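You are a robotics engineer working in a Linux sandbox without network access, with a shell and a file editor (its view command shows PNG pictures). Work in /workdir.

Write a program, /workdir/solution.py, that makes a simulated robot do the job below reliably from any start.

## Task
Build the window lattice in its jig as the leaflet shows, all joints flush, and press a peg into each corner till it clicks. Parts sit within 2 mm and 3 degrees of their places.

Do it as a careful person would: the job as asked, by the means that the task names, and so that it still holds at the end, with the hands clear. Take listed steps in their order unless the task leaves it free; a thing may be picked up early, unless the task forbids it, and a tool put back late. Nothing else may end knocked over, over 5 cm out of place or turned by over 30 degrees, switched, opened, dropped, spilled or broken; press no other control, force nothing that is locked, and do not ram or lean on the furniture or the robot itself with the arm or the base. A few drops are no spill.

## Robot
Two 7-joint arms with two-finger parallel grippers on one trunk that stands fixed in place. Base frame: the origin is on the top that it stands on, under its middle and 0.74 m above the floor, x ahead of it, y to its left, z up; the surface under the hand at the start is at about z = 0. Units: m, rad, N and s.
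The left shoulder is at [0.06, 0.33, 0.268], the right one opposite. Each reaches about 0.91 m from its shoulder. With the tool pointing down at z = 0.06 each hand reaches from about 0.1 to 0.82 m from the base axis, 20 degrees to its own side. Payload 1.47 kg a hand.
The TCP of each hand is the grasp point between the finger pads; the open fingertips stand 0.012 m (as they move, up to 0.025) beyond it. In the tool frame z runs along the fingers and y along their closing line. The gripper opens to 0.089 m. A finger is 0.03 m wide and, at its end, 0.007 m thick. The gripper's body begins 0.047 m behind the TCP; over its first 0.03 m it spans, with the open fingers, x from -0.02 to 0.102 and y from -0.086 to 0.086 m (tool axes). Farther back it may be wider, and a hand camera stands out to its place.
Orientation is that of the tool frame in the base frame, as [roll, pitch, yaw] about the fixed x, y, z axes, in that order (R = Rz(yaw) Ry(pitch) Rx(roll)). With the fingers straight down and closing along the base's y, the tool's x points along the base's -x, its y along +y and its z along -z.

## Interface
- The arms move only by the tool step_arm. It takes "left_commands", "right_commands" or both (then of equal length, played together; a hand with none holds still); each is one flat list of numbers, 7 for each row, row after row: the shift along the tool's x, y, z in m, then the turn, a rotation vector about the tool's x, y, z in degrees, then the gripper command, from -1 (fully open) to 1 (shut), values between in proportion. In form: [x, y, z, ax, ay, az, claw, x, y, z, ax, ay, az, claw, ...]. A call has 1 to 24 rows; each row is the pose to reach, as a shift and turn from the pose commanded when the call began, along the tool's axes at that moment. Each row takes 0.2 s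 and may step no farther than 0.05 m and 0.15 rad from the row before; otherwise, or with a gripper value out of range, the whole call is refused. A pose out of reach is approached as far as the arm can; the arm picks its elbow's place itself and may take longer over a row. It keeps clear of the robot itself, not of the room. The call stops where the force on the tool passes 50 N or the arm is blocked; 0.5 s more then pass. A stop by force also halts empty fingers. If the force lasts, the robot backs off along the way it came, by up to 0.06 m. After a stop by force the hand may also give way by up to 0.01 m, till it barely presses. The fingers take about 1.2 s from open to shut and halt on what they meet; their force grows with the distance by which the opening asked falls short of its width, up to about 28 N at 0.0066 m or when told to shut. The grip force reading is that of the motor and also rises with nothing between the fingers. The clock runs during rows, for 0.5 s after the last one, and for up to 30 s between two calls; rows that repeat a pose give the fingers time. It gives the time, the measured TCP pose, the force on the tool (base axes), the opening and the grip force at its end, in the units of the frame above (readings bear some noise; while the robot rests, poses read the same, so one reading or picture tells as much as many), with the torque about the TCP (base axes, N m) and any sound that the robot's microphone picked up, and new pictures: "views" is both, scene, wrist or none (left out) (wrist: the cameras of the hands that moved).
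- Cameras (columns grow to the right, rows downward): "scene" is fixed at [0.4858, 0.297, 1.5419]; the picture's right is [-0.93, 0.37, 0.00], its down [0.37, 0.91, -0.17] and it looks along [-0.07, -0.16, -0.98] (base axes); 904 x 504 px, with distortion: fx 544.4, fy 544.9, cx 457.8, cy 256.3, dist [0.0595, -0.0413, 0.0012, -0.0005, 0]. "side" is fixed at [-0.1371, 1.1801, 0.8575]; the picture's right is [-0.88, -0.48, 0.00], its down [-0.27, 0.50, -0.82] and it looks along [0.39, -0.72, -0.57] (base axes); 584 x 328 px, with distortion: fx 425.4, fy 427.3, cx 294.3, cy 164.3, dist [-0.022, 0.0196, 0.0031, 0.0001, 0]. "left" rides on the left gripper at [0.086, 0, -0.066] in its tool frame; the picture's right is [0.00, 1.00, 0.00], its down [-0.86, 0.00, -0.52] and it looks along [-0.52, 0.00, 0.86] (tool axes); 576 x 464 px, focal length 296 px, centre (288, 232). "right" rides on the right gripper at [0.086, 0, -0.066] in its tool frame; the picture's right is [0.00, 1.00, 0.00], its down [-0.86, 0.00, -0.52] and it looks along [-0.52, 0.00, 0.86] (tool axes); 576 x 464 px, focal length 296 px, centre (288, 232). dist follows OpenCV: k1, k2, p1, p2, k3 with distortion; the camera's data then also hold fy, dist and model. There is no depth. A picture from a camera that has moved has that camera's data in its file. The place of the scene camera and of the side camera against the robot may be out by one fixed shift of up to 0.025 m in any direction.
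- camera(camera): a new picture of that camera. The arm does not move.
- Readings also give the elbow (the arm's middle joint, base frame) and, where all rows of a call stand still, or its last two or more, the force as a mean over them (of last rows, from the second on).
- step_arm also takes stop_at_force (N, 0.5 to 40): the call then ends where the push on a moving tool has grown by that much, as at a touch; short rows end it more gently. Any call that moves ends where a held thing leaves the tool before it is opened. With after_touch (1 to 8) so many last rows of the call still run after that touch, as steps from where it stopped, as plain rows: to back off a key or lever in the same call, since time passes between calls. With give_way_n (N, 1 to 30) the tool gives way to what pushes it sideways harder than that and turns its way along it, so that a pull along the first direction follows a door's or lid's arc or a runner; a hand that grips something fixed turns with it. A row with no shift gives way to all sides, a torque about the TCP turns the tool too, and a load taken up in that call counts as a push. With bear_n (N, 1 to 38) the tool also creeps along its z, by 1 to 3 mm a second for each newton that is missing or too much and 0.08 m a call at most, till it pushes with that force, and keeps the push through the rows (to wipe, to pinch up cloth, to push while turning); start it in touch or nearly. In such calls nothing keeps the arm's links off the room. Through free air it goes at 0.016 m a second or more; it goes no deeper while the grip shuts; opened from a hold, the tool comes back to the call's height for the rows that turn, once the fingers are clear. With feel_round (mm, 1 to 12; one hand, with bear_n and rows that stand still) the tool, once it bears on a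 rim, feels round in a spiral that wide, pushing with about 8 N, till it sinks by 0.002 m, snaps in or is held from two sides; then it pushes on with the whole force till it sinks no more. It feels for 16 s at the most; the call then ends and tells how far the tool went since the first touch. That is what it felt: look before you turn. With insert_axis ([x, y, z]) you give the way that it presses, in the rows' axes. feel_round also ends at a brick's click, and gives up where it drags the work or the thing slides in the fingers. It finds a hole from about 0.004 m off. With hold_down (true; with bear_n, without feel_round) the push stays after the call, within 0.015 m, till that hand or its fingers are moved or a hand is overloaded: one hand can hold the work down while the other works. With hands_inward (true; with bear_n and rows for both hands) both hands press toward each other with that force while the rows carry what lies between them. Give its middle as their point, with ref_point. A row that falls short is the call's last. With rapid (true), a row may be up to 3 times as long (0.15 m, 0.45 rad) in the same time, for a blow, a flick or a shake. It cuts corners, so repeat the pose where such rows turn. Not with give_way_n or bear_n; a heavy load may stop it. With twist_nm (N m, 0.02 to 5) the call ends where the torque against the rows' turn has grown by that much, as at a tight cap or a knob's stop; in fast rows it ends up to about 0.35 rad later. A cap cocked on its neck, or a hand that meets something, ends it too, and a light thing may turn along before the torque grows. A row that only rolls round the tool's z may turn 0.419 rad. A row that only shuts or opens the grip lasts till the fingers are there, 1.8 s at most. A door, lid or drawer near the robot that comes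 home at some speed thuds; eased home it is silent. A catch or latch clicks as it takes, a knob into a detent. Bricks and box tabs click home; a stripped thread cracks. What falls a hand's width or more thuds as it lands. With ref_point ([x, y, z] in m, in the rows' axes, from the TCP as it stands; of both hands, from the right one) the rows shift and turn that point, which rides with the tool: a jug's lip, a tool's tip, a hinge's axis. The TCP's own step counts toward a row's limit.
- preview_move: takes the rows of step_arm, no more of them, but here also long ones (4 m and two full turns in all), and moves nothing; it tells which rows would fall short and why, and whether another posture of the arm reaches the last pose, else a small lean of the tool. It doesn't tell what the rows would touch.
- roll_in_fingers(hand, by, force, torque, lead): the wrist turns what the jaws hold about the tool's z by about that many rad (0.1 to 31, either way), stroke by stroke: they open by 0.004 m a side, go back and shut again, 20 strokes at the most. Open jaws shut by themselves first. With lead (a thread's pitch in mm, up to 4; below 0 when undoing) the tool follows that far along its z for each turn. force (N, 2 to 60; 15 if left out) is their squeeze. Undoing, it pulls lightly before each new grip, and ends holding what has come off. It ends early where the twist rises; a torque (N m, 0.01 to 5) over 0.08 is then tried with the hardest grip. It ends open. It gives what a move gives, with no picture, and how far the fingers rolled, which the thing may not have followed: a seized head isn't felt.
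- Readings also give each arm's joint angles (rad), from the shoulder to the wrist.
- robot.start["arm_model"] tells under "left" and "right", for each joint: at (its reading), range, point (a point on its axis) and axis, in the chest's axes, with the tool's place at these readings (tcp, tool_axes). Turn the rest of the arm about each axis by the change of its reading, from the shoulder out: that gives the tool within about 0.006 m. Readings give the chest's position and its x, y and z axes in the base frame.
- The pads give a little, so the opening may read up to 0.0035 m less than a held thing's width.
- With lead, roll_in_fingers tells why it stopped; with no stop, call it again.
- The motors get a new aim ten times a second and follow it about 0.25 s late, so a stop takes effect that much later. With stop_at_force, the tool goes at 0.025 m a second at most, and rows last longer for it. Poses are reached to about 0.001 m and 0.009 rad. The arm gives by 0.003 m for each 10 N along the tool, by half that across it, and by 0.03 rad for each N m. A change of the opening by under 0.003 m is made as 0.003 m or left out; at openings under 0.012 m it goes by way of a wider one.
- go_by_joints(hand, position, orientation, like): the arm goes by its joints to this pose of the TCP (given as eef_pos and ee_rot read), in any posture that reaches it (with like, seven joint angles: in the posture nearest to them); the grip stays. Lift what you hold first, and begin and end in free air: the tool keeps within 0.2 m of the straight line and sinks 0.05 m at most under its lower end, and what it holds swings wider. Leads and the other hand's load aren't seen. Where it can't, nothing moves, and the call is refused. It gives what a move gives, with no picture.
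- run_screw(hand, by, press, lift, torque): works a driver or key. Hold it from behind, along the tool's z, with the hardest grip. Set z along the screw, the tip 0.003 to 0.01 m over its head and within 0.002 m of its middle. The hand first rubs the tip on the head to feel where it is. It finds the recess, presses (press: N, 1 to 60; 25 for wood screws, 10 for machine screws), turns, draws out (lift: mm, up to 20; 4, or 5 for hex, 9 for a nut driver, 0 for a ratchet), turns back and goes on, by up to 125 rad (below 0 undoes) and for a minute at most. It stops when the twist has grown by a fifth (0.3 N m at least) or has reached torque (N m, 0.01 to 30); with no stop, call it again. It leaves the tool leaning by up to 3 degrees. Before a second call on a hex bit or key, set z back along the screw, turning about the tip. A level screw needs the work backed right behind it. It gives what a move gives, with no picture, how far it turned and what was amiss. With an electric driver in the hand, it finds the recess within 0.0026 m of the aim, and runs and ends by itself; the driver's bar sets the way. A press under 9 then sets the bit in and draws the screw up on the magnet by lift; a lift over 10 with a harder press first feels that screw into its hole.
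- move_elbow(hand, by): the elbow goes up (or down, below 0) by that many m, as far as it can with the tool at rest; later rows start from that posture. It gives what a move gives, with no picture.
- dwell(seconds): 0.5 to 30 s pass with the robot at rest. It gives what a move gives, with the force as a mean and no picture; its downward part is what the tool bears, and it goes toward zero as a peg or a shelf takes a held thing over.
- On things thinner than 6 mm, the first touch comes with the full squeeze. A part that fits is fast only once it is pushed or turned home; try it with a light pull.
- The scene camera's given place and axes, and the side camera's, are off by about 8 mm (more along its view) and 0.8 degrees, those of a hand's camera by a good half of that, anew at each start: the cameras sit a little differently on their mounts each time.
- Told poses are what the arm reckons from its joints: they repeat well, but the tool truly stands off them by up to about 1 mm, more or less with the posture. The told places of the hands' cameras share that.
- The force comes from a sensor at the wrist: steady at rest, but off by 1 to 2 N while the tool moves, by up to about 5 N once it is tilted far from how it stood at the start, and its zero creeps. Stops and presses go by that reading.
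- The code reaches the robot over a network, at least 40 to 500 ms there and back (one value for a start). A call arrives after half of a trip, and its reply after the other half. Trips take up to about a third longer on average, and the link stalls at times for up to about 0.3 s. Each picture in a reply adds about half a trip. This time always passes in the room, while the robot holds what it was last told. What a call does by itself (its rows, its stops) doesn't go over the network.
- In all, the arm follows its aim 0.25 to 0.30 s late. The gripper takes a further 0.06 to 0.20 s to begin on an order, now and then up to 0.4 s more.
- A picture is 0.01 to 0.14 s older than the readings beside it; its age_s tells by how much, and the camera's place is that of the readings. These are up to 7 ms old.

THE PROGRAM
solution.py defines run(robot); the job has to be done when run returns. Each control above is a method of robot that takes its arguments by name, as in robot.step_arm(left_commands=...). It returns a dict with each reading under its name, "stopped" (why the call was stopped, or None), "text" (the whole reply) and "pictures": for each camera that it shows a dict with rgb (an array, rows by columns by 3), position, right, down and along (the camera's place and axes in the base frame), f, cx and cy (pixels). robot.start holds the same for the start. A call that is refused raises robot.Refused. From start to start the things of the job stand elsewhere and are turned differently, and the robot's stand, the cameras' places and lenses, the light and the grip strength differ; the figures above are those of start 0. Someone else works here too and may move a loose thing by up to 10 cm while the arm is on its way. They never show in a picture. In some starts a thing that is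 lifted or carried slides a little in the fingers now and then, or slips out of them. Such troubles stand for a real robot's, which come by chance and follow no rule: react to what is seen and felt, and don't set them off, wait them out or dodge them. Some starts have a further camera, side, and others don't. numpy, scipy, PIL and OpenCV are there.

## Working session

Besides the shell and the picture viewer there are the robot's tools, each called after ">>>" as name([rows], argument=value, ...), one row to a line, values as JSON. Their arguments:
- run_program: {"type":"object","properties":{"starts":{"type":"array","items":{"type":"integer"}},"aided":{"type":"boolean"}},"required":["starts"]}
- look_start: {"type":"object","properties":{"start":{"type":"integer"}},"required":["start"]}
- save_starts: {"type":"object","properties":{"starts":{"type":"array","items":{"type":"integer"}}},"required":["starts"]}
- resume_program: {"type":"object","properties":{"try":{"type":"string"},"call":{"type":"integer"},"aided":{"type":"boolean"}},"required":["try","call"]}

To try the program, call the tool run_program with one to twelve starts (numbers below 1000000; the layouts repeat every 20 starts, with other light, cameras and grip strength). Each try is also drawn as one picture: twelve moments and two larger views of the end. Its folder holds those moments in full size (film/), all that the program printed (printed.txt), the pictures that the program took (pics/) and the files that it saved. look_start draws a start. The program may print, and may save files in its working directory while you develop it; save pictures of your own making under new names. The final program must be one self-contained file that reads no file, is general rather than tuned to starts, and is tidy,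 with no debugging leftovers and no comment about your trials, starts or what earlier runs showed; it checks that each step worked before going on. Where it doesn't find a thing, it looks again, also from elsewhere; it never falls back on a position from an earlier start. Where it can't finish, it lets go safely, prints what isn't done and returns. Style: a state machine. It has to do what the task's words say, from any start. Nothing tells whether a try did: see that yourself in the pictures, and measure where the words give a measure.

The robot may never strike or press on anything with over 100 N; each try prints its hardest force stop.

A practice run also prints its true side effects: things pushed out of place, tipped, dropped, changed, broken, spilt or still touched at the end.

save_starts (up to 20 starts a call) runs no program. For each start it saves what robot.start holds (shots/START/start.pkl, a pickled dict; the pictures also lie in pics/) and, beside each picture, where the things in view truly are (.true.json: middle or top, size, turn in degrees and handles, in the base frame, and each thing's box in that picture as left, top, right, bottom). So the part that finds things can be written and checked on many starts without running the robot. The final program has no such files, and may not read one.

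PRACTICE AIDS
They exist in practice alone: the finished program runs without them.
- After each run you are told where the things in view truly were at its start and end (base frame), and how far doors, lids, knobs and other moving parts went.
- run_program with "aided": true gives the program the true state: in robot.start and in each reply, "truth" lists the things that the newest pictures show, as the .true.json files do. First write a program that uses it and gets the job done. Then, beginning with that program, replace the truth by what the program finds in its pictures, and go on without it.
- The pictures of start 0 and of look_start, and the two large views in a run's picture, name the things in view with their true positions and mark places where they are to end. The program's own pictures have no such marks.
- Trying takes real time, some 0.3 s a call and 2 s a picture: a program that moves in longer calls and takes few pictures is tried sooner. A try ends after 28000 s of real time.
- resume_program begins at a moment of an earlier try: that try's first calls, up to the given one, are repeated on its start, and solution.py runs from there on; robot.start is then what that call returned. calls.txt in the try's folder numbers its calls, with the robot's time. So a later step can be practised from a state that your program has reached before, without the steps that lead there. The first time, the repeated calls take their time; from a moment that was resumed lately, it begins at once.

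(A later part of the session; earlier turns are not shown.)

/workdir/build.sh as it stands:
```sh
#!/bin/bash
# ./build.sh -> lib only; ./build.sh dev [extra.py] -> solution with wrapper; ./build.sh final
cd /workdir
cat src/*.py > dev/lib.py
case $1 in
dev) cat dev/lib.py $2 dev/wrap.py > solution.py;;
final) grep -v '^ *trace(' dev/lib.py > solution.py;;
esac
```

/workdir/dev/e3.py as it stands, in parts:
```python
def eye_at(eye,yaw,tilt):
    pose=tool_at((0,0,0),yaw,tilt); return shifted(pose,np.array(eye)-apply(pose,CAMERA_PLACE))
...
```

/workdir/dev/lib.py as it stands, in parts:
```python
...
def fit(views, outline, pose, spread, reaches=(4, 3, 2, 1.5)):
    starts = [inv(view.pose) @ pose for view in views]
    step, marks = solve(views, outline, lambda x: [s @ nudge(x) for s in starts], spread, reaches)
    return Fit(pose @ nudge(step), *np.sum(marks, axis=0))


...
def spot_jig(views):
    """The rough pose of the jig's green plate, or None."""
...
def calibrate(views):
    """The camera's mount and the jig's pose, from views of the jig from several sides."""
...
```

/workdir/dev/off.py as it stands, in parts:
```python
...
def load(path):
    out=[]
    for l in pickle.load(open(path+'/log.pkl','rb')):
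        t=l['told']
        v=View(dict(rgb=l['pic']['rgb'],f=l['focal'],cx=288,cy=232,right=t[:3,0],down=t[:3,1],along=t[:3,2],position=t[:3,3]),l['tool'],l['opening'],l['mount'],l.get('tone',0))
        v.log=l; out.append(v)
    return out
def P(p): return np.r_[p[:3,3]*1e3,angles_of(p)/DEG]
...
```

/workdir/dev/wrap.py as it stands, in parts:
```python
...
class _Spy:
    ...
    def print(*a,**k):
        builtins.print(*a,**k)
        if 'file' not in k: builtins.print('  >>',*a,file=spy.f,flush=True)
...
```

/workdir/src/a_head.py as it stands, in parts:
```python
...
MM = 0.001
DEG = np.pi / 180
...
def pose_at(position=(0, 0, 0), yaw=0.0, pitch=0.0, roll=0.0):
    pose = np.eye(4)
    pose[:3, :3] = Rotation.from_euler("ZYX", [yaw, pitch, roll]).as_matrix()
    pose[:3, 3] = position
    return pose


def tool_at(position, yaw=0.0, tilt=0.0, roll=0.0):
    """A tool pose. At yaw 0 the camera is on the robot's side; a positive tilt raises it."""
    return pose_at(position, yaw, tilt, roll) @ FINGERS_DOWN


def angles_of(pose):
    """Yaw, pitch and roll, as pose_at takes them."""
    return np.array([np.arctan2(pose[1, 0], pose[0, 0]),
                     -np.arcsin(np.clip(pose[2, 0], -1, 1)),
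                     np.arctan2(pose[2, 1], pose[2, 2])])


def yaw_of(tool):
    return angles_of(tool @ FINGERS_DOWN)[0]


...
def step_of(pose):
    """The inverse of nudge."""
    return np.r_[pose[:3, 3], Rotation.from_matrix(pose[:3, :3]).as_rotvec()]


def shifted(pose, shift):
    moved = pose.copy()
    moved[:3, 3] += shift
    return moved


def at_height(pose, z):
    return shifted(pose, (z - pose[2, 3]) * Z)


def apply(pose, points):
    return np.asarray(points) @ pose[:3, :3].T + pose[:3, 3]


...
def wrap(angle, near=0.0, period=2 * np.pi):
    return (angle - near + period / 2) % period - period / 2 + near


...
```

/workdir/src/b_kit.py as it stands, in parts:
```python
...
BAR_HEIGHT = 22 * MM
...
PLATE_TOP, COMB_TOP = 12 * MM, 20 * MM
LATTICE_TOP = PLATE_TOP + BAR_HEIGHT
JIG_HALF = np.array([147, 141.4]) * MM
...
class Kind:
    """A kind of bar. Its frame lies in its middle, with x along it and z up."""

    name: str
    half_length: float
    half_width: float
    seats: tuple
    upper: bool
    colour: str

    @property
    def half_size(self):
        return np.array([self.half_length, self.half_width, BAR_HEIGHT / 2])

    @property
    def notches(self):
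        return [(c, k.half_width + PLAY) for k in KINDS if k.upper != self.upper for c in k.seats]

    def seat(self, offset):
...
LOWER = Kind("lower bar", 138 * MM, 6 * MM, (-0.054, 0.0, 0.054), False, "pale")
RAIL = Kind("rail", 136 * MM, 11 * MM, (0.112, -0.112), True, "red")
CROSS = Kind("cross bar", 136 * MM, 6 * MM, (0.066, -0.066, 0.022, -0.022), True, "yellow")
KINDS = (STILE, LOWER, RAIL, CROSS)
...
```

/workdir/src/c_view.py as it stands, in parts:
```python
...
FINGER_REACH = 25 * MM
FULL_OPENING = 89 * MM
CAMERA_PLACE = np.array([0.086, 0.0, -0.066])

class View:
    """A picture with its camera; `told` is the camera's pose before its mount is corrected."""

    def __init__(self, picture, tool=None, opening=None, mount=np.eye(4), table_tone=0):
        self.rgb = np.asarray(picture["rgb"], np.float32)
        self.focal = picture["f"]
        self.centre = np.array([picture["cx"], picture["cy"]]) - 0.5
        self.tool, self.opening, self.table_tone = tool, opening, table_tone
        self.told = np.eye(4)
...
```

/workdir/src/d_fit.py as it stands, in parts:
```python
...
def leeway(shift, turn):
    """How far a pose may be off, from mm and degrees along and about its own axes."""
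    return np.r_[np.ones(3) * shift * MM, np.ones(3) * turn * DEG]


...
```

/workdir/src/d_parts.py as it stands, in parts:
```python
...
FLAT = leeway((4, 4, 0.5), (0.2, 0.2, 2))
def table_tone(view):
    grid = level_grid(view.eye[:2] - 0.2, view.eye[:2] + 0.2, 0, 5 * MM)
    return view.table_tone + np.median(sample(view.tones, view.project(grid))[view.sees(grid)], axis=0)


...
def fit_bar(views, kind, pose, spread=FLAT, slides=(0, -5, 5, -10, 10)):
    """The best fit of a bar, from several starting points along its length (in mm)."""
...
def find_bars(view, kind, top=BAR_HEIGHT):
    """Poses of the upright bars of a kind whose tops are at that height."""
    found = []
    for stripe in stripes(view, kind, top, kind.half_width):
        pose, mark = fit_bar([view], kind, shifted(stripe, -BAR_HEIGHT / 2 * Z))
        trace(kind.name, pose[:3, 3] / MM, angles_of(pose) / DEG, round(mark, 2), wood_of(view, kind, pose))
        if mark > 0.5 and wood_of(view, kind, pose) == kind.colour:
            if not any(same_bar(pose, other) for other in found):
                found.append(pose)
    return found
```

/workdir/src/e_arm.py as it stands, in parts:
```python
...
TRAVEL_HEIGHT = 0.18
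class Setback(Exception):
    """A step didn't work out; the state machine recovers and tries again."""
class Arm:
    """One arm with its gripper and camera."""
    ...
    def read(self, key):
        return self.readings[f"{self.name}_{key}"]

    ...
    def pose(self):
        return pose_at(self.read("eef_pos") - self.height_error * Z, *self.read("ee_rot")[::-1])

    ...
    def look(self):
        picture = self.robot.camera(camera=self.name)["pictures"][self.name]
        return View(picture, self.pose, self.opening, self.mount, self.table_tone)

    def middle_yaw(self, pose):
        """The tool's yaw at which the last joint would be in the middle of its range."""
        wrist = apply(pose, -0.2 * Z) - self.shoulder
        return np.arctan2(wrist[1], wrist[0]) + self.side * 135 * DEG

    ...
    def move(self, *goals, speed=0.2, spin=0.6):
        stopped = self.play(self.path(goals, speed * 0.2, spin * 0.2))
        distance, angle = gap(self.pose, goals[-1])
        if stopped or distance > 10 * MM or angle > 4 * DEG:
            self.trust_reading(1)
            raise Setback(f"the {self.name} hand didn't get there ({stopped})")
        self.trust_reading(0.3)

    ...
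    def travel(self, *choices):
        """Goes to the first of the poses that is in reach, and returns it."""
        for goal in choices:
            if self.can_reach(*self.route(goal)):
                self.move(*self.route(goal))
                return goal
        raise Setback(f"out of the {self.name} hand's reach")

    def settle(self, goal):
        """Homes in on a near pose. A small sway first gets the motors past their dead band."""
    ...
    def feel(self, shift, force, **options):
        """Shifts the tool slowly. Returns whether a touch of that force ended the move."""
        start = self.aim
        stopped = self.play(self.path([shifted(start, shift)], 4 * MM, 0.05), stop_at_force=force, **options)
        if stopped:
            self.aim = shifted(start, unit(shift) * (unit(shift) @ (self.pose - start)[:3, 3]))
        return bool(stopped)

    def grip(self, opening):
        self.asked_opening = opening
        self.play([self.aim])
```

View /workdir/m.png

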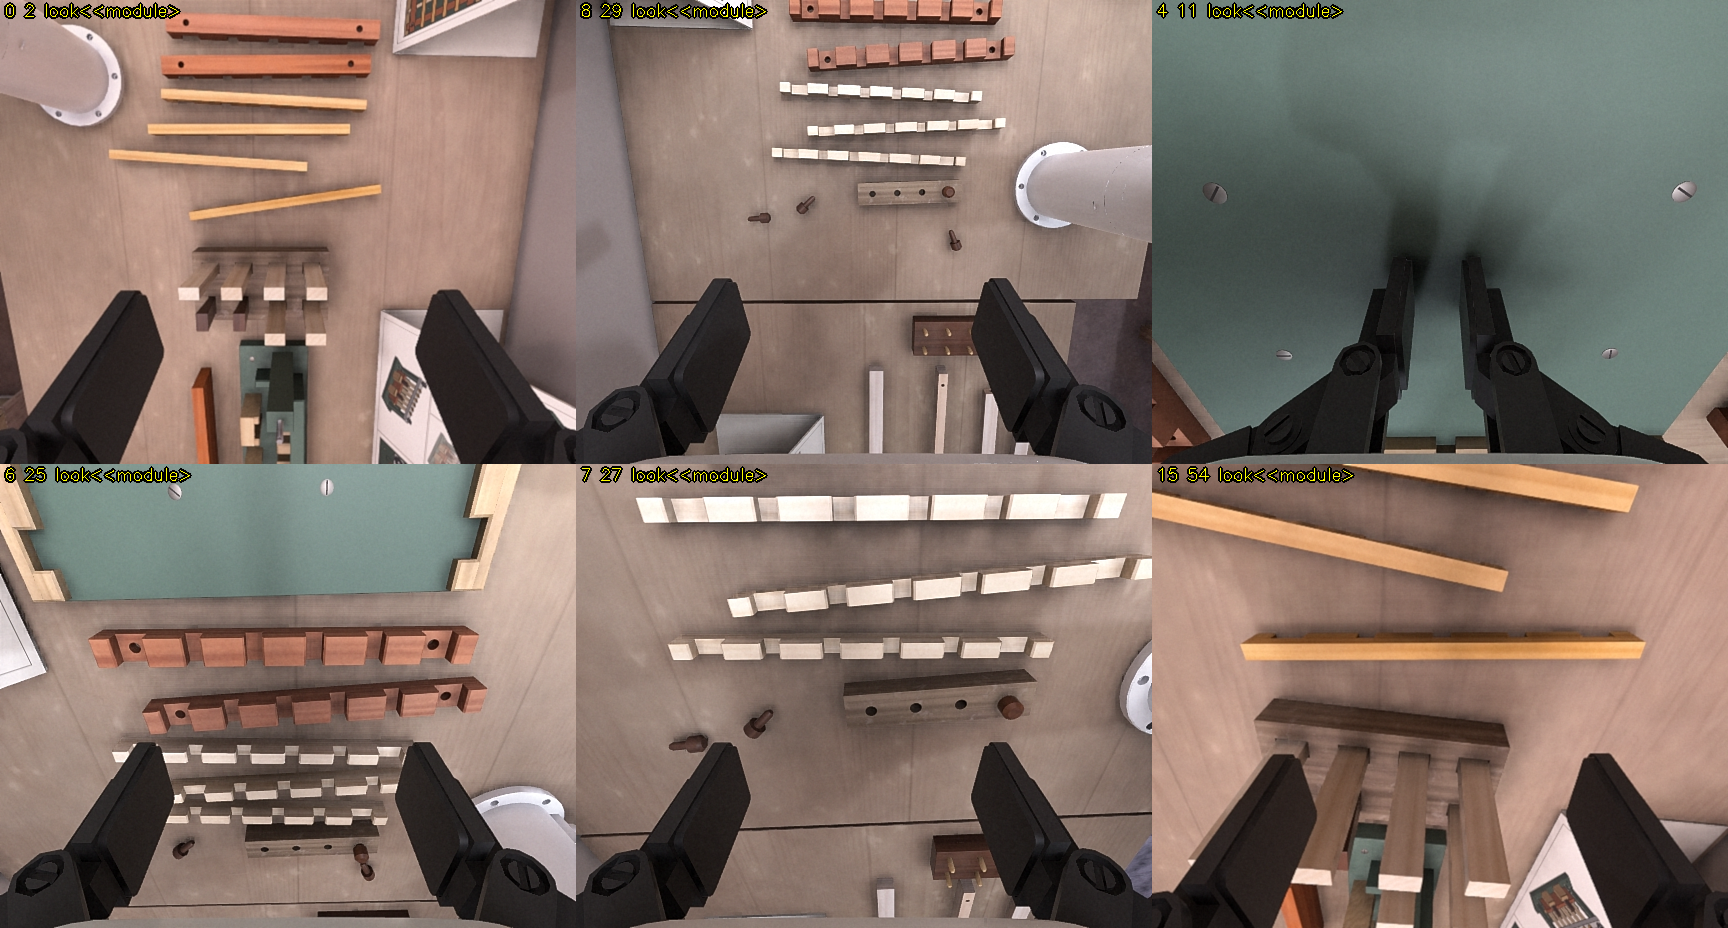

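```bash
cd /workdir; python3 - <<'E'
import re
p='src/b_kit.py'; s=open(p).read()
s=s.replace('''    upper: bool
    colour: str
''','''    upper: bool
    colour: str
    grip_depth: float = 17 * MM
''').replace('(0.112, -0.112), True, "red")','(0.112, -0.112), True, "red", 12 * MM)')
open(p,'w').write(s)
p='src/c_view.py'; s=open(p).read()
s=s.replace('''class View:''','''def eye_at(eye, yaw, tilt):
    """The tool pose that brings the camera to that place."""
    tool = tool_at((0, 0, 0), yaw, tilt)
    return shifted(tool, eye - apply(tool, CAMERA_PLACE))


class View:''')
open(p,'w').write(s)
p='src/d_parts.py'; s=open(p).read()
s=s.replace("if mark > 0.5 and wood_of","if mark > (0.7 if kind.upper else 0.48) and wood_of")
open(p,'w').write(s)
E
cat > src/g_job.py <<'E'
# ---------------------------------------------------------------- the state machine


class State(Enum):
    FIND_JIG = auto()
    CHOOSE = auto()
    FIND_BAR = auto()
    PICK_BAR = auto()
    CARRY_BAR = auto()
    SEAT_BAR = auto()
    PRESS_BAR = auto()
    RECOVER = auto()
    FINISH = auto()


class Job:
    """Each state has a method of its name, which returns the next state."""

    def __init__(self, robot):
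        self.robot = robot
        readings = dict(robot.start)
        self.left, self.right = (Arm(robot, name, readings) for name in ("left", "right"))
        self.arm = self.left
        self.centre = None
        self.bars_to_lay = [(kind, offset) for kind in KINDS for offset in kind.seats]
        self.part = None
        self.held = None
        self.setbacks = 0

    def run(self):
        state = State.FIND_JIG
        while state is not None:
            trace("STATE", state.name)
            try:
                state = getattr(self, state.name.lower())()
            except (Setback, self.robot.Refused) as setback:
                print(f"{state.name}: {setback}")
                self.setbacks += 1
                state = State.RECOVER if state not in (State.RECOVER, State.FINISH) else None

    @property
    def kind(self):
        return self.bars_to_lay[0][0]

    @property
    def seat(self):
        return self.arm.jig @ self.kind.seat(self.bars_to_lay[0][1])

    def lookout(self, arm, aside=0.33):
        """A high pose from which the arm's camera looks down, that far aside of the jig."""
        return eye_at((0.35, self.centre[1] + arm.side * aside, 0.45), arm.side * 90 * DEG, 22 * DEG)

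    def use(self, arm):
        if arm is not self.arm:
            self.arm.travel(self.lookout(self.arm))
            self.arm = arm

    def find_jig(self):
        rough = spot_jig([View(picture) for picture in self.robot.start["pictures"].values()])
        self.centre = rough[:3, 3]
        for arm in (self.right, self.left):
            self.use(arm)
            views = []
            for yaw, tilt, aside in ((0, 20, 0.05), (90, 20, 0), (180, 15, 0.09), (180, 15, -0.09)):
                yaw, tilt = arm.side * yaw * DEG, tilt * DEG
                arm.travel(eye_at(apply(pose_at(self.centre, yaw), (-0.05, arm.side * aside, 0.3)), yaw, tilt))
                views.append(arm.look())
            result = calibrate(views)
            if result is None:
                raise Setback("the jig wasn't made out")
            arm.mount, arm.jig = result
            trace("jig", arm.jig[:3, 3] / MM, angles_of(arm.jig) / DEG, "mount", step_of(arm.mount) / MM)
            arm.asked_opening = 0
            arm.move(arm.jig @ tool_at((0, 0, PLATE_TOP + FINGER_REACH + 0.01), np.pi))
            if not arm.feel(-0.02 * Z, 4):
                raise Setback("the jig's plate wasn't felt")
            error = arm.pose[2, 3] - PLATE_TOP - FINGER_REACH
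            trace("height error", error / MM)
            arm.height_error += error
            arm.aim = shifted(arm.aim, -error * Z)
        return State.CHOOSE

    def choose(self):
        self.setbacks = 0
        if self.bars_to_lay:
            self.use(self.right if self.kind.upper else self.left)
            return State.FIND_BAR
        return State.FINISH

    def find_bar(self):
        arm, kind = self.arm, self.kind
        arm.asked_opening = FULL_OPENING
        for aside in (0.33, 0.48, 0.1):
            arm.travel(self.lookout(arm, aside))
            view = arm.look()
            if not arm.table_tone.any():
                arm.table_tone = table_tone(view)
                view = arm.look()
            bars = [bar for bar in find_bars(view, kind) if abs(bar[1, 3] - self.centre[1]) > JIG_HALF[1]]
            for bar in sorted(bars, key=lambda bar: abs(bar[1, 3] - self.centre[1])):
                above = np.r_[max(bar[0, 3], 0.2), bar[1, 3], 0.17]
                arm.travel(tool_at(above, angles_of(bar)[0] + arm.side * 90 * DEG, 10 * DEG))
                self.part, mark = fit_bar([arm.look()], kind, bar)
                trace("fine", self.part[:3, 3] / MM, angles_of(self.part) / DEG, mark)
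                if mark > 0.45:
                    return State.PICK_BAR
                raise Setback(f"the {kind.name} is no longer where it was")
        raise Setback(f"no {kind.name} was found")

    def pick_bar(self):
        arm, kind = self.arm, self.kind
        along = -27 * MM if kind.upper else 0
        hold = tool_at((along, 0, BAR_HEIGHT / 2 - kind.grip_depth + FINGER_REACH))
        bars = [self.part @ pose_at(yaw=yaw) for yaw in (0, np.pi)]
        bar = min(bars, key=lambda bar: abs(wrap(yaw_of(bar @ hold) - arm.middle_yaw(bar @ hold))))
        grasp = tool_at((bar @ hold)[:3, 3], angles_of(bar)[0])
        arm.asked_opening = 2 * kind.half_width + 9 * MM
        arm.travel(at_height(grasp, 0.12))
        if arm.feel((grasp[2, 3] + 0.025 - 0.12) * Z, 4):
            raise Setback(f"something is in the way above the {kind.name}")
        check = fit([arm.look()], kind.outline, bar, FLAT / 3)
        trace("check", step_of(inv(bar) @ check.pose) / MM, check.support)
        if check.support < 0.5:
            raise Setback(f"the {kind.name} is no longer where it was")
        arm.settle(shifted(grasp, 0.025 * Z))
        if arm.feel(-0.025 * Z, 4):
            raise Setback(f"the fingers met something beside the {kind.name}")
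        arm.grip(0)
        if abs(arm.opening - 2 * kind.half_width) > 4 * MM:
            raise Setback(f"the {kind.name} wasn't gripped")
        self.held = inv(arm.pose) @ bar
        trace("held", step_of(hold @ self.held) / MM)
        self.hold = hold
        self.look_at_held_bar()
        return State.CARRY_BAR

    def look_at_held_bar(self):
        view = self.arm.look()
        result = fit([view], self.kind.outline, view.tool @ self.held, leeway((3, 1, 3), (0.3, 3, 0.5)), (12, 8, 6, 4, 3, 2))
        self.held = inv(view.tool) @ result.pose
        trace("held", step_of(self.hold @ self.held) / MM, result.support)

    def carry_bar(self):
        arm, tool = self.arm, inv(self.held)
        height = 0.062
        lifted = at_height(arm.aim @ self.held, height)
        abreast = pose_at((self.centre[0], lifted[1, 3], height), angles_of(lifted)[0])
        over = pose_at((*self.centre[:2], height), angles_of(lifted)[0])
        seats = [self.seat @ pose_at(yaw=yaw) for yaw in (0, np.pi)]
        self.goal = min(seats, key=lambda seat: abs(wrap(yaw_of(seat @ tool) - arm.middle_yaw(seat @ tool))))
        way = [lifted, abreast]
        if self.kind.upper:
            way += [over, pose_at(over[:3, 3], angles_of(self.goal)[0])]
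        way += [at_height(self.goal, height)]
        arm.move(*(bar @ tool for bar in way), speed=0.12, spin=0.5)
        if abs(arm.opening - 2 * self.kind.half_width) > 4 * MM:
            raise Setback(f"the {self.kind.name} slipped out")
        return State.SEAT_BAR

    def seat_bar(self):
        arm, kind = self.arm, self.kind
        rise = (LATTICE_TOP if kind.upper else COMB_TOP) - PLATE_TOP + 5 * MM
        for offset in (0, 2.5, -2.5, 5, -5):
            self.look_at_held_bar()
            goal = self.goal @ pose_at(offset * MM * X) @ inv(self.held)
            arm.move(shifted(goal, rise * Z), speed=0.05)
            arm.settle(shifted(goal, rise * Z))
            arm.feel(-(rise + 5 * MM) * Z, 8)
            proud = arm.pose[2, 3] - goal[2, 3]
            trace("proud", proud / MM, step_of(inv(goal) @ arm.pose) / MM)
            if proud < 5 * MM:
                arm.grip(2 * kind.half_width + 7 * MM)
                self.held = None
                return State.PRESS_BAR
            arm.move(shifted(goal, rise * Z), speed=0.05)
        raise Setback(f"the {kind.name} doesn't go in")

    def press_bar(self):
        arm = self.arm
        touch = LATTICE_TOP + FINGER_REACH
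        arm.move(at_height(arm.aim, touch + 0.012), speed=0.06)
        arm.asked_opening = 0
        for along in (0.082, -0.082):
            arm.move(at_height(self.goal @ tool_at(along * X), touch + 0.012))
            arm.feel(-0.022 * Z, 15)
            proud = arm.pose[2, 3] - touch
            trace("pressed", proud / MM)
            arm.move(at_height(arm.aim, touch + 0.012))
            if abs(proud) > 1.2 * MM:
                raise Setback(f"the {self.kind.name} isn't flush")
        self.bars_to_lay.pop(0)
        return State.CHOOSE

    def recover(self):
        arm = self.arm
        arm.look()
        if self.held is not None:
            if arm.opening > 5 * MM:
                arm.feel(-0.06 * Z, 3)
            arm.grip(2 * self.kind.half_width + 7 * MM)
            self.held = None
        arm.move(at_height(arm.aim, max(arm.aim[2, 3], TRAVEL_HEIGHT)), speed=0.1)
        arm.look()
        return State.FIND_BAR if self.setbacks < 3 and self.left.jig is not None else State.FINISH

    def finish(self):
        self.arm.asked_opening = FULL_OPENING
        self.arm.travel(self.lookout(self.arm, 0.05))
        self.arm.look()
        self.arm.travel(self.lookout(self.arm))
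        print("left to lay:", len(self.bars_to_lay))


def run(robot):
    Job(robot).run()
E
./build.sh dev; cat > dev/t4.py <<'E'
from off import *
for s in range(40):
    st=pickle.load(open(f'shots/{s}/start.pkl','rb'))
    r=spot_jig([View(p) for p in st['pictures'].values()])
    print(s,None if r is None else P(r)[[0,1,3]].round(),end='; ')
E
python3 dev/t4.py
```

```text
0 [367. -30.   0.]; 1 [336. -96.   0.]; 2 [367. -36.   0.]; 3 [368. -33.   0.]; 4 [321. -88.   0.]; 5 [369.  71.   0.]; 6 [380.  72.   0.]; 7 [384. -19.   0.]; 8 [386.  53.   0.]; 9 [355.  -5.  -1.]; 10 [ 375. -138.    0.]; 11 [340. -74.   0.]; 12 [367.  63.   0.]; 13 [369. -22.   0.]; 14 [354.  77.   0.]; 15 [ 375. -139.    0.]; 16 [325. -69.  -1.]; 17 [338.  18.   0.]; 18 [387. -37.   0.]; 19 [368. -13.   0.]; 20 [384.  -7.   0.]; 21 [363. -87.   0.]; 22 [384. -22.   0.]; 23 [381. -24.   0.]; 24 [317. -78.   0.]; 25 [387.  71.   0.]; 26 [380.  78.   0.]; 27 [382. -27.   0.]; 28 [394.  71.  -1.]; 29 [314.  30.   0.]; 30 [ 378. -122.    0.]; 31 [332. -87.   0.]; 32 [385.  90.   0.]; 33 [373. -27.   0.]; 34 [386.  65.   0.]; 35 [ 382. -126.    0.]; 36 [315. -70.   0.]; 37 [324.   7.   0.]; 38 [358. -31.   0.]; 39 [384. -15.   0.]; 
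```

```bash
cd /workdir; python3 - <<'E'
p='src/g_job.py'; s=open(p).read()
s=s.replace('''            arm.mount, arm.jig = result
''','''            arm.mount, arm.jig = result
            self.centre = arm.jig[:3, 3]
''')
open(p,'w').write(s)
E
./build.sh dev
```

```text
(no output)
```

>>> run_program(starts=[0,1,2], aided=true)

```text
start 0: the program ran to its end; ended at 778 s after 415 calls; force stops 0; side effects: none; picture: runs/007_start0/film.png
truly, at the start (base frame, m): lattice stile middle [0.195, 0.164, 0.011], turned -179.0 degrees; lower lattice bar middle [0.348, 0.256, 0.011], turned 178.0 degrees; lower lattice bar middle [0.401, 0.301, 0.011], turned -3.0 degrees; lower lattice bar middle [0.346, 0.351, 0.011], turned -4.0 degrees; lattice stile middle [0.378, 0.212, 0.011], turned -1.0 degrees; lattice rail middle [0.337, -0.229, 0.011], turned -2.0 degrees; cross lattice bar middle [0.367, -0.334, 0.011], turned 0.0 degrees; cross lattice bar middle [0.374, -0.366, 0.011], turned 0.0 degrees; cross lattice bar middle [0.383, -0.417, 0.011], turned -4.0 degrees; cross lattice bar middle [0.477, -0.48, 0.011], turned 178.0 degrees; lattice rail middle [0.353, -0.28, 0.011], turned -3.0 degrees; corner peg middle [0.498, 0.523, 0.008], turned -51.0 degrees; corner peg middle [0.202, 0.49, 0.008], turned 28.0 degrees; corner peg middle [0.546, 0.437, 0.008], turned 32.0 degrees; corner peg middle [0.278, 0.476, 0.008], turned 70.0 degrees; leaflet middle [0.638, -0.037, 0.133], turned -88.0 degrees
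truly, at the end (base frame, m): lattice stile middle [0.373, -0.14, 0.023], turned 180.0 degrees; lower lattice bar middle [0.373, -0.084, 0.023], turned 0.0 degrees; lower lattice bar middle [0.373, -0.03, 0.023], turned 180.0 degrees; lower lattice bar middle [0.373, 0.024, 0.023], turned 0.0 degrees; lattice stile middle [0.373, 0.08, 0.023], turned 0.0 degrees; lattice rail middle [0.485, -0.03, 0.023], turned 90.0 degrees; cross lattice bar middle [0.439, -0.03, 0.023], turned 90.0 degrees; cross lattice bar middle [0.307, -0.03, 0.023], turned 90.0 degrees; cross lattice bar middle [0.396, -0.03, 0.023], turned 90.0 degrees; cross lattice bar middle [0.352, -0.03, 0.023], turned -90.0 degrees; lattice rail middle [0.261, -0.03, 0.023], turned 90.0 degrees; corner peg middle [0.498, 0.523, 0.008], turned -51.0 degrees; corner peg middle [0.202, 0.49, 0.008], turned 28.0 degrees; corner peg middle [0.546, 0.437, 0.008], turned 32.0 degrees; corner peg middle [0.278, 0.476, 0.008], turned 70.0 degrees; slat blank middle [0.342, -0.541, 0.066], turned -84.0 degrees
PICK_BAR: the rail is no longer where it was
left to lay: 0

start 1: the program ran to its end; ended at 654 s after 423 calls; force stops 0; side effects: none; picture: runs/007_start1/film.png
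truly, at the start (base frame, m): lattice stile middle [0.286, 0.103, 0.011], turned -5.0 degrees; lower lattice bar middle [0.423, 0.205, 0.011], turned -178.0 degrees; lower lattice bar middle [0.375, 0.249, 0.011], turned -2.0 degrees; lower lattice bar middle [0.376, 0.425, 0.011], turned 11.0 degrees; lattice stile middle [0.319, 0.16, 0.011], turned 0.0 degrees; lattice rail middle [0.33, -0.265, 0.011], turned -4.0 degrees; cross lattice bar middle [0.315, -0.379, 0.011], turned 3.0 degrees; cross lattice bar middle [0.298, -0.421, 0.011], turned 3.0 degrees; cross lattice bar middle [0.3, -0.479, 0.011], turned 0.0 degrees; cross lattice bar middle [0.373, -0.527, 0.011], turned 1.0 degrees; lattice rail middle [0.334, -0.329, 0.011], turned -1.0 degrees; corner peg middle [0.568, 0.256, 0.008], turned 72.0 degrees; corner peg middle [0.146, 0.254, 0.008], turned 30.0 degrees; corner peg middle [0.141, 0.204, 0.008], turned 75.0 degrees; corner peg middle [0.203, 0.356, 0.008], turned -100.0 degrees; leaflet middle [0.59, -0.103, 0.133], turned -88.0 degrees
truly, at the end (base frame, m): lattice stile middle [0.323, -0.19, 0.023], turned 180.0 degrees; lower lattice bar middle [0.323, -0.134, 0.023], turned 0.0 degrees; lower lattice bar middle [0.323, -0.08, 0.023], turned 180.0 degrees; lower lattice bar middle [0.323, -0.026, 0.023], turned 180.0 degrees; lattice stile middle [0.323, 0.03, 0.023], turned 180.0 degrees; lattice rail middle [0.435, -0.08, 0.023], turned 90.0 degrees; cross lattice bar middle [0.389, -0.08, 0.023], turned 90.0 degrees; cross lattice bar middle [0.257, -0.08, 0.023], turned 90.0 degrees; cross lattice bar middle [0.345, -0.079, 0.023], turned 90.0 degrees; cross lattice bar middle [0.301, -0.08, 0.023], turned 90.0 degrees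; lattice rail middle [0.211, -0.079, 0.023], turned 90.0 degrees; corner peg middle [0.568, 0.256, 0.008], turned 72.0 degrees; corner peg middle [0.146, 0.254, 0.008], turned 30.0 degrees; corner peg middle [0.141, 0.204, 0.008], turned 75.0 degrees; corner peg middle [0.203, 0.356, 0.008], turned -100.0 degrees; slat blank middle [0.332, -0.592, 0.066], turned -90.0 degrees
CARRY_BAR: the right hand didn't get there (stopped in row 6 (right hand): the held thing left the tool; the commanded pose is now the measured one)
left to lay: 0

start 2: the program ran to its end; ended at 193 s after 127 calls; force stops 0; side effects: none; picture: runs/007_start2/film.png
truly, at the start (base frame, m): lattice stile middle [0.283, 0.153, 0.011], turned -179.0 degrees; lower lattice bar middle [0.324, 0.27, 0.011], turned 0.0 degrees; lower lattice bar middle [0.392, 0.315, 0.011], turned -2.0 degrees; lower lattice bar middle [0.335, 0.36, 0.011], turned 2.0 degrees; lattice stile middle [0.328, 0.212, 0.011], turned 3.0 degrees; lattice rail middle [0.304, -0.209, 0.011], turned -8.0 degrees; cross lattice bar middle [0.375, -0.322, 0.011], turned -2.0 degrees; cross lattice bar middle [0.385, -0.374, 0.011], turned -1.0 degrees; cross lattice bar middle [0.385, -0.415, 0.011], turned -1.0 degrees; cross lattice bar middle [0.291, -0.478, 0.011], turned -6.0 degrees; lattice rail middle [0.506, -0.279, 0.011], turned -177.0 degrees; corner peg middle [0.162, 0.333, 0.008], turned 126.0 degrees; corner peg middle [0.509, 0.41, 0.008], turned 112.0 degrees; corner peg middle [0.604, 0.384, 0.008], turned 104.0 degrees; corner peg middle [0.27, 0.493, 0.008], turned 61.0 degrees; peg stand middle [0.373, 0.402, 0.011], turned -90.0 degrees
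truly, at the end (base frame, m): lattice stile middle [0.371, -0.141, 0.028], turned 0.0 degrees; lower lattice bar middle [0.324, 0.27, 0.011], turned 0.0 degrees; lower lattice bar middle [0.392, 0.315, 0.011], turned -2.0 degrees; lower lattice bar middle [0.335, 0.36, 0.011], turned 2.0 degrees; lattice stile middle [0.373, -0.142, 0.049], turned 180.0 degrees; lattice rail middle [0.304, -0.209, 0.011], turned -8.0 degrees; cross lattice bar middle [0.375, -0.322, 0.011], turned -2.0 degrees; cross lattice bar middle [0.385, -0.374, 0.011], turned -1.0 degrees; cross lattice bar middle [0.385, -0.415, 0.011], turned -1.0 degrees; cross lattice bar middle [0.291, -0.478, 0.011], turned -6.0 degrees; lattice rail middle [0.506, -0.279, 0.011], turned -177.0 degrees; corner peg middle [0.162, 0.333, 0.008], turned 126.0 degrees; corner peg middle [0.509, 0.41, 0.008], turned 112.0 degrees; corner peg middle [0.604, 0.384, 0.008], turned 104.0 degrees; corner peg middle [0.27, 0.493, 0.008], turned 61.0 degrees; slat blank middle [0.334, -0.542, 0.066], turned -90.0 degrees
PRESS_BAR: the stile isn't flush
SEAT_BAR: the left hand didn't get there (None)
FIND_BAR: no stile was found
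left to lay: 11
```

```bash
cd /workdir; sed -n 1,110p runs/007_start2/trace.txt | grep -v preview | cut -c1-330 | tail -52
```

```text
  .. check [-0.66  0.   -0.02 -0.01 -0.3  -0.8 ] 0.8257575757575758
44 settle<pick_bar l 66.4 [282.6, 152.7, 54.5] [-178.7, -0.2, -0.2] F [0.1, 0.0, -0.2] [-0.01, 0.01, -0.01] w 0.0304 0.1 q [0.5, -0.3, 0.2, 2.9, 0.1, 0.5, 0.6]  
45 settle<pick_bar l 68.2 [282.5, 152.0, 54.0] [-178.8, 0.1, 0.3] F [0.0, 0.2, -0.1] [-0.04, 0.01, -0.01] w 0.0304 0.0 q [0.5, -0.3, 0.2, 2.9, 0.1, 0.5, 0.6]  
46 settle<pick_bar l 70.0 [283.0, 152.3, 54.0] [-178.8, 0.3, -0.2] F [0.1, 0.4, -0.3] [-0.06, 0.02, 0.0] w 0.0304 0.2 q [0.5, -0.3, 0.2, 2.9, 0.1, 0.5, 0.6]  
47 settle<pick_bar l 71.7 [283.0, 152.6, 54.5] [-178.8, -0.3, 0.0] F [0.0, 0.3, -0.1] [-0.04, 0.01, -0.01] w 0.0304 0.0 q [0.5, -0.3, 0.2, 2.9, 0.1, 0.5, 0.6]  
48 settle<pick_bar l 73.5 [282.8, 151.5, 54.6] [-178.8, 0.2, 0.2] F [-0.1, 0.3, -0.2] [-0.05, -0.01, 0.0] w 0.0304 0.1 q [0.5, -0.3, 0.2, 2.9, 0.1, 0.5, 0.6]  
49 feel<pick_bar l 75.7 [282.3, 151.8, 29.4] [-178.8, 0.2, 0.1] F [-0.2, 0.4, 0.3] [-0.06, -0.03, 0.0] w 0.0304 0.0 q [0.5, -0.1, 0.2, 2.9, 0.1, 0.4, 0.6] {'stop_at_force': 4} 
50 grip<pick_bar l 77.2 [282.2, 151.9, 29.5] [-178.7, 0.2, 0.2] F [-0.1, 0.3, 0.2] [-0.07, -0.05, -0.02] w 0.0219 27.9 q [0.5, -0.2, 0.2, 2.9, 0.1, 0.4, 0.6]  
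  .. held [-0.36 -0.32 -0.12 -3.92 -3.56 -0.37]
51 look<look_at_held_bar<pick_bar camera left view 12
  .. held [ -0.5    0.15  -0.32  -4.02 -14.97  -0.56] 0.8854166666666666
  .. STATE CARRY_BAR
52 move<carry_bar l 82.3 [373.4, 32.8, 80.6] [107.6, 0.7, 0.1] F [0.0, 0.5, -0.3] [-0.07, 0.0, 0.0] w 0.0219 28.3 q [0.5, 0.1, 0.2, 2.4, -0.0, 0.6, -0.5]  
53 move<carry_bar l 86.9 [374.5, -141.2, 80.6] [0.0, 0.9, 0.3] F [0.0, 0.2, -0.8] [-0.04, -0.01, -0.01] w 0.0219 27.7 q [0.6, 0.6, 0.5, 1.8, -0.3, 0.9, -2.0]  
  .. STATE SEAT_BAR
54 look<look_at_held_bar<seat_bar camera left view 13
  .. held [ -0.72   0.18  -0.26  -3.98 -12.46   1.59] 0.9052631578947369
55 move<seat_bar l 88.5 [374.2, -141.2, 54.0] [0.2, 0.9, 0.3] F [0.2, 0.4, -0.5] [-0.07, 0.03, -0.01] w 0.0219 27.8 q [0.6, 0.6, 0.4, 1.8, -0.3, 0.8, -2.0]  
56 settle<seat_bar l 90.3 [375.1, -141.4, 54.8] [0.2, 0.4, 0.2] F [0.3, 0.3, -0.5] [-0.04, 0.04, 0.0] w 0.0219 27.5 q [0.6, 0.6, 0.4, 1.8, -0.3, 0.8, -1.9]  
57 settle<seat_bar l 92.0 [373.9, -141.2, 54.3] [-0.4, 0.9, 0.3] F [0.1, 0.2, -0.4] [-0.04, 0.02, 0.0] w 0.0219 27.6 q [0.6, 0.6, 0.4, 1.8, -0.3, 0.8, -2.0]  
58 settle<seat_bar l 93.8 [374.2, -141.1, 55.0] [0.1, 0.4, 0.2] F [0.3, -0.1, -0.4] [0.0, 0.05, -0.01] w 0.0219 27.7 q [0.6, 0.6, 0.4, 1.8, -0.3, 0.8, -1.9]  
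59 settle<seat_bar l 95.6 [375.0, -141.5, 54.5] [0.1, 0.9, 0.3] F [0.2, 0.1, -0.5] [-0.03, 0.03, 0.0] w 0.0219 28.0 q [0.6, 0.6, 0.4, 1.8, -0.3, 0.8, -2.0]  
60 feel<seat_bar l 97.1 [374.6, -141.9, 49.6] [0.4, 0.6, 0.3] F [-0.3, 0.8, 0.5] [-0.03, 0.06, 0.01] w 0.0219 27.6 q [0.6, 0.6, 0.4, 1.8, -0.3, 0.8, -1.9] {'stop_at_force': 8} ["stopped in row 4 (left hand): the force on the tool changed by as much as was asked; the commanded pose now lies on the row's line, as far along as the 
  .. proud 7.880035650737999 [-0.18 -0.53 -7.88 -1.88 -1.27 -7.55]
61 move<seat_bar l 98.1 [374.7, -141.6, 54.4] [-0.1, 0.6, 0.3] F [0.2, 0.1, -0.6] [-0.01, 0.02, 0.0] w 0.0219 27.7 q [0.6, 0.6, 0.4, 1.8, -0.3, 0.8, -1.9]  
62 look<look_at_held_bar<seat_bar camera left view 14
  .. held [ -0.87   0.14  -0.3   -4.01 -13.41   1.97] 0.90625
63 move<seat_bar l 99.3 [377.1, -141.3, 55.2] [-0.1, 0.6, 0.3] F [0.1, 0.2, -0.6] [-0.04, 0.01, -0.01] w 0.0219 27.9 q [0.6, 0.6, 0.4, 1.8, -0.3, 0.8, -2.0]  
64 settle<seat_bar l 101.1 [377.3, -141.3, 55.1] [-0.1, 1.2, 0.1] F [-0.1, 0.1, -0.6] [-0.02, -0.01, -0.01] w 0.0219 28.3 q [0.6, 0.6, 0.5, 1.8, -0.3, 0.8, -2.0]  
65 settle<seat_bar l 102.9 [377.1, -140.8, 54.5] [0.0, 0.6, 0.1] F [0.0, 0.3, -0.6] [-0.04, 0.0, 0.0] w 0.0219 28.0 q [0.6, 0.6, 0.4, 1.8, -0.3, 0.8, -2.0]  
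66 settle<seat_bar l 104.6 [376.8, -141.6, 54.8] [0.0, 0.6, 0.1] F [0.1, 0.1, -0.5] [-0.02, 0.01, 0.0] w 0.0219 28.7 q [0.6, 0.6, 0.4, 1.8, -0.3, 0.8, -2.0]  
67 feel<seat_bar l 106.2 [377.2, -141.8, 50.0] [-0.1, 0.3, 0.1] F [-0.1, 0.6, 0.3] [0.0, 0.01, -0.03] w 0.0219 27.3 q [0.6, 0.6, 0.4, 1.8, -0.3, 0.8, -1.9] {'stop_at_force': 8} ["stopped in row 4 (left hand): the force on the tool changed by as much as was asked; the commanded pose now lies on the row's line, as far along as the
  .. proud 8.24341525026341 [-0.1  -0.47 -8.25  2.05 -8.25  0.23]
68 move<seat_bar l 107.2 [376.4, -141.3, 54.9] [-0.1, 0.8, 0.2] F [0.3, 0.0, -0.2] [-0.01, 0.04, 0.0] w 0.0219 27.6 q [0.6, 0.6, 0.5, 1.8, -0.3, 0.8, -2.0]  
69 look<look_at_held_bar<seat_bar camera left view 15
  .. held [ -0.96   0.12  -0.18  -3.88 -16.3   -0.25] 0.8947368421052632
70 move<seat_bar l 108.4 [371.8, -141.3, 54.4] [-0.1, 0.8, 0.2] F [0.2, -0.1, -0.6] [0.02, 0.03, 0.0] w 0.0219 27.5 q [0.6, 0.6, 0.5, 1.8, -0.3, 0.8, -1.9]  
71 settle<seat_bar l 110.2 [372.1, -141.3, 54.9] [-0.1, 0.8, 0.2] F [-0.2, 0.0, -0.5] [-0.02, -0.02, 0.0] w 0.0219 28.0 q [0.6, 0.6, 0.5, 1.8, -0.3, 0.8, -1.9]  
72 settle<seat_bar l 111.9 [372.1, -141.5, 55.1] [0.2, 1.2, 0.1] F [0.2, -0.3, -0.7] [0.04, 0.02, 0.0] w 0.0219 27.8 q [0.6, 0.6, 0.5, 1.8, -0.3, 0.8, -1.9]  
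73 settle<seat_bar l 113.7 [372.0, -141.4, 54.6] [0.2, 0.7, 0.0] F [0.3, -0.1, -0.4] [0.0, 0.04, 0.0] w 0.0219 28.2 q [0.6, 0.6, 0.5, 1.8, -0.3, 0.8, -1.9]  
74 settle<seat_bar l 115.5 [372.1, -141.2, 54.0] [0.2, 0.7, 0.6] F [0.0, -0.1, -0.4] [0.0, 0.0, -0.01] w 0.0219 28.3 q [0.6, 0.6, 0.5, 1.8, -0.3, 0.8, -1.9]  
75 settle<seat_bar l 117.2 [371.8, -141.1, 54.8] [0.2, 0.9, -0.1] F [-0.3, 0.1, -0.3] [-0.02, -0.04, 0.0] w 0.0219 27.9 q [0.6, 0.6, 0.5, 1.8, -0.3, 0.8, -1.9]  
76 feel<seat_bar l 119.0 [372.5, -141.3, 45.6] [0.2, 1.3, -0.1] F [-0.3, 0.4, 1.0] [0.03, 0.05, -0.04] w 0.0219 27.7 q [0.6, 0.6, 0.5, 1.8, -0.3, 0.8, -1.9] {'stop_at_force': 8} ["stopped in row 5 (left hand): the force on the tool changed by as much as was asked; the commanded pose now lies on the row's line, as far along as th
  .. proud 3.964619281842843 [-0.3  -0.   -3.97  5.18  6.86 -2.69]
77 grip<seat_bar l 120.1 [372.5, -140.9, 45.4] [0.0, 1.2, 0.1] F [-0.1, 0.0, 0.3] [-0.01, -0.01, 0.0] w 0.0292 0.0 q [0.6, 0.6, 0.5, 1.8, -0.3, 0.8, -1.9]  
  .. STATE PRESS_BAR
78 move<press_bar l 121.5 [372.6, -140.8, 70.0] [0.0, 1.2, 0.1] F [-0.1, 0.0, 0.1] [0.0, -0.02, -0.01] w 0.0292 0.1 q [0.6, 0.6, 0.5, 1.8, -0.3, 0.9, -2.0]  
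79 move<press_bar l 122.9 [455.2, -140.9, 69.9] [-0.0, 0.3, -0.2] F [0.2, 0.2, 0.2] [-0.05, 0.03, -0.01] w 0.0 21.0 q [0.5, 0.7, 0.4, 1.6, -0.3, 0.9, -2.1]  
80 feel<press_bar l 124.9 [454.9, -141.8, 60.2] [-0.0, 0.2, -0.1] F [-0.4, 0.8, 2.9] [0.04, 0.05, -0.01] w 0.0 21.1 q [0.5, 0.7, 0.4, 1.6, -0.4, 0.9, -2.1] {'stop_at_force': 15} ["stopped in row 6 (left hand): the force on the tool changed by as much as was asked; the commanded pose now lies on the row's line, as far along as th
  .. pressed 1.7999999999999892
81 move<press_bar l 125.8 [454.7, -141.4, 70.5] [-0.0, 0.2, -0.2] F [0.1, 0.3, 0.0] [-0.05, 0.01, -0.01] w 0.0 20.8 q [0.5, 0.7, 0.4, 1.6, -0.3, 0.9, -2.1]  
  >> PRESS_BAR: the stile isn't flush
```

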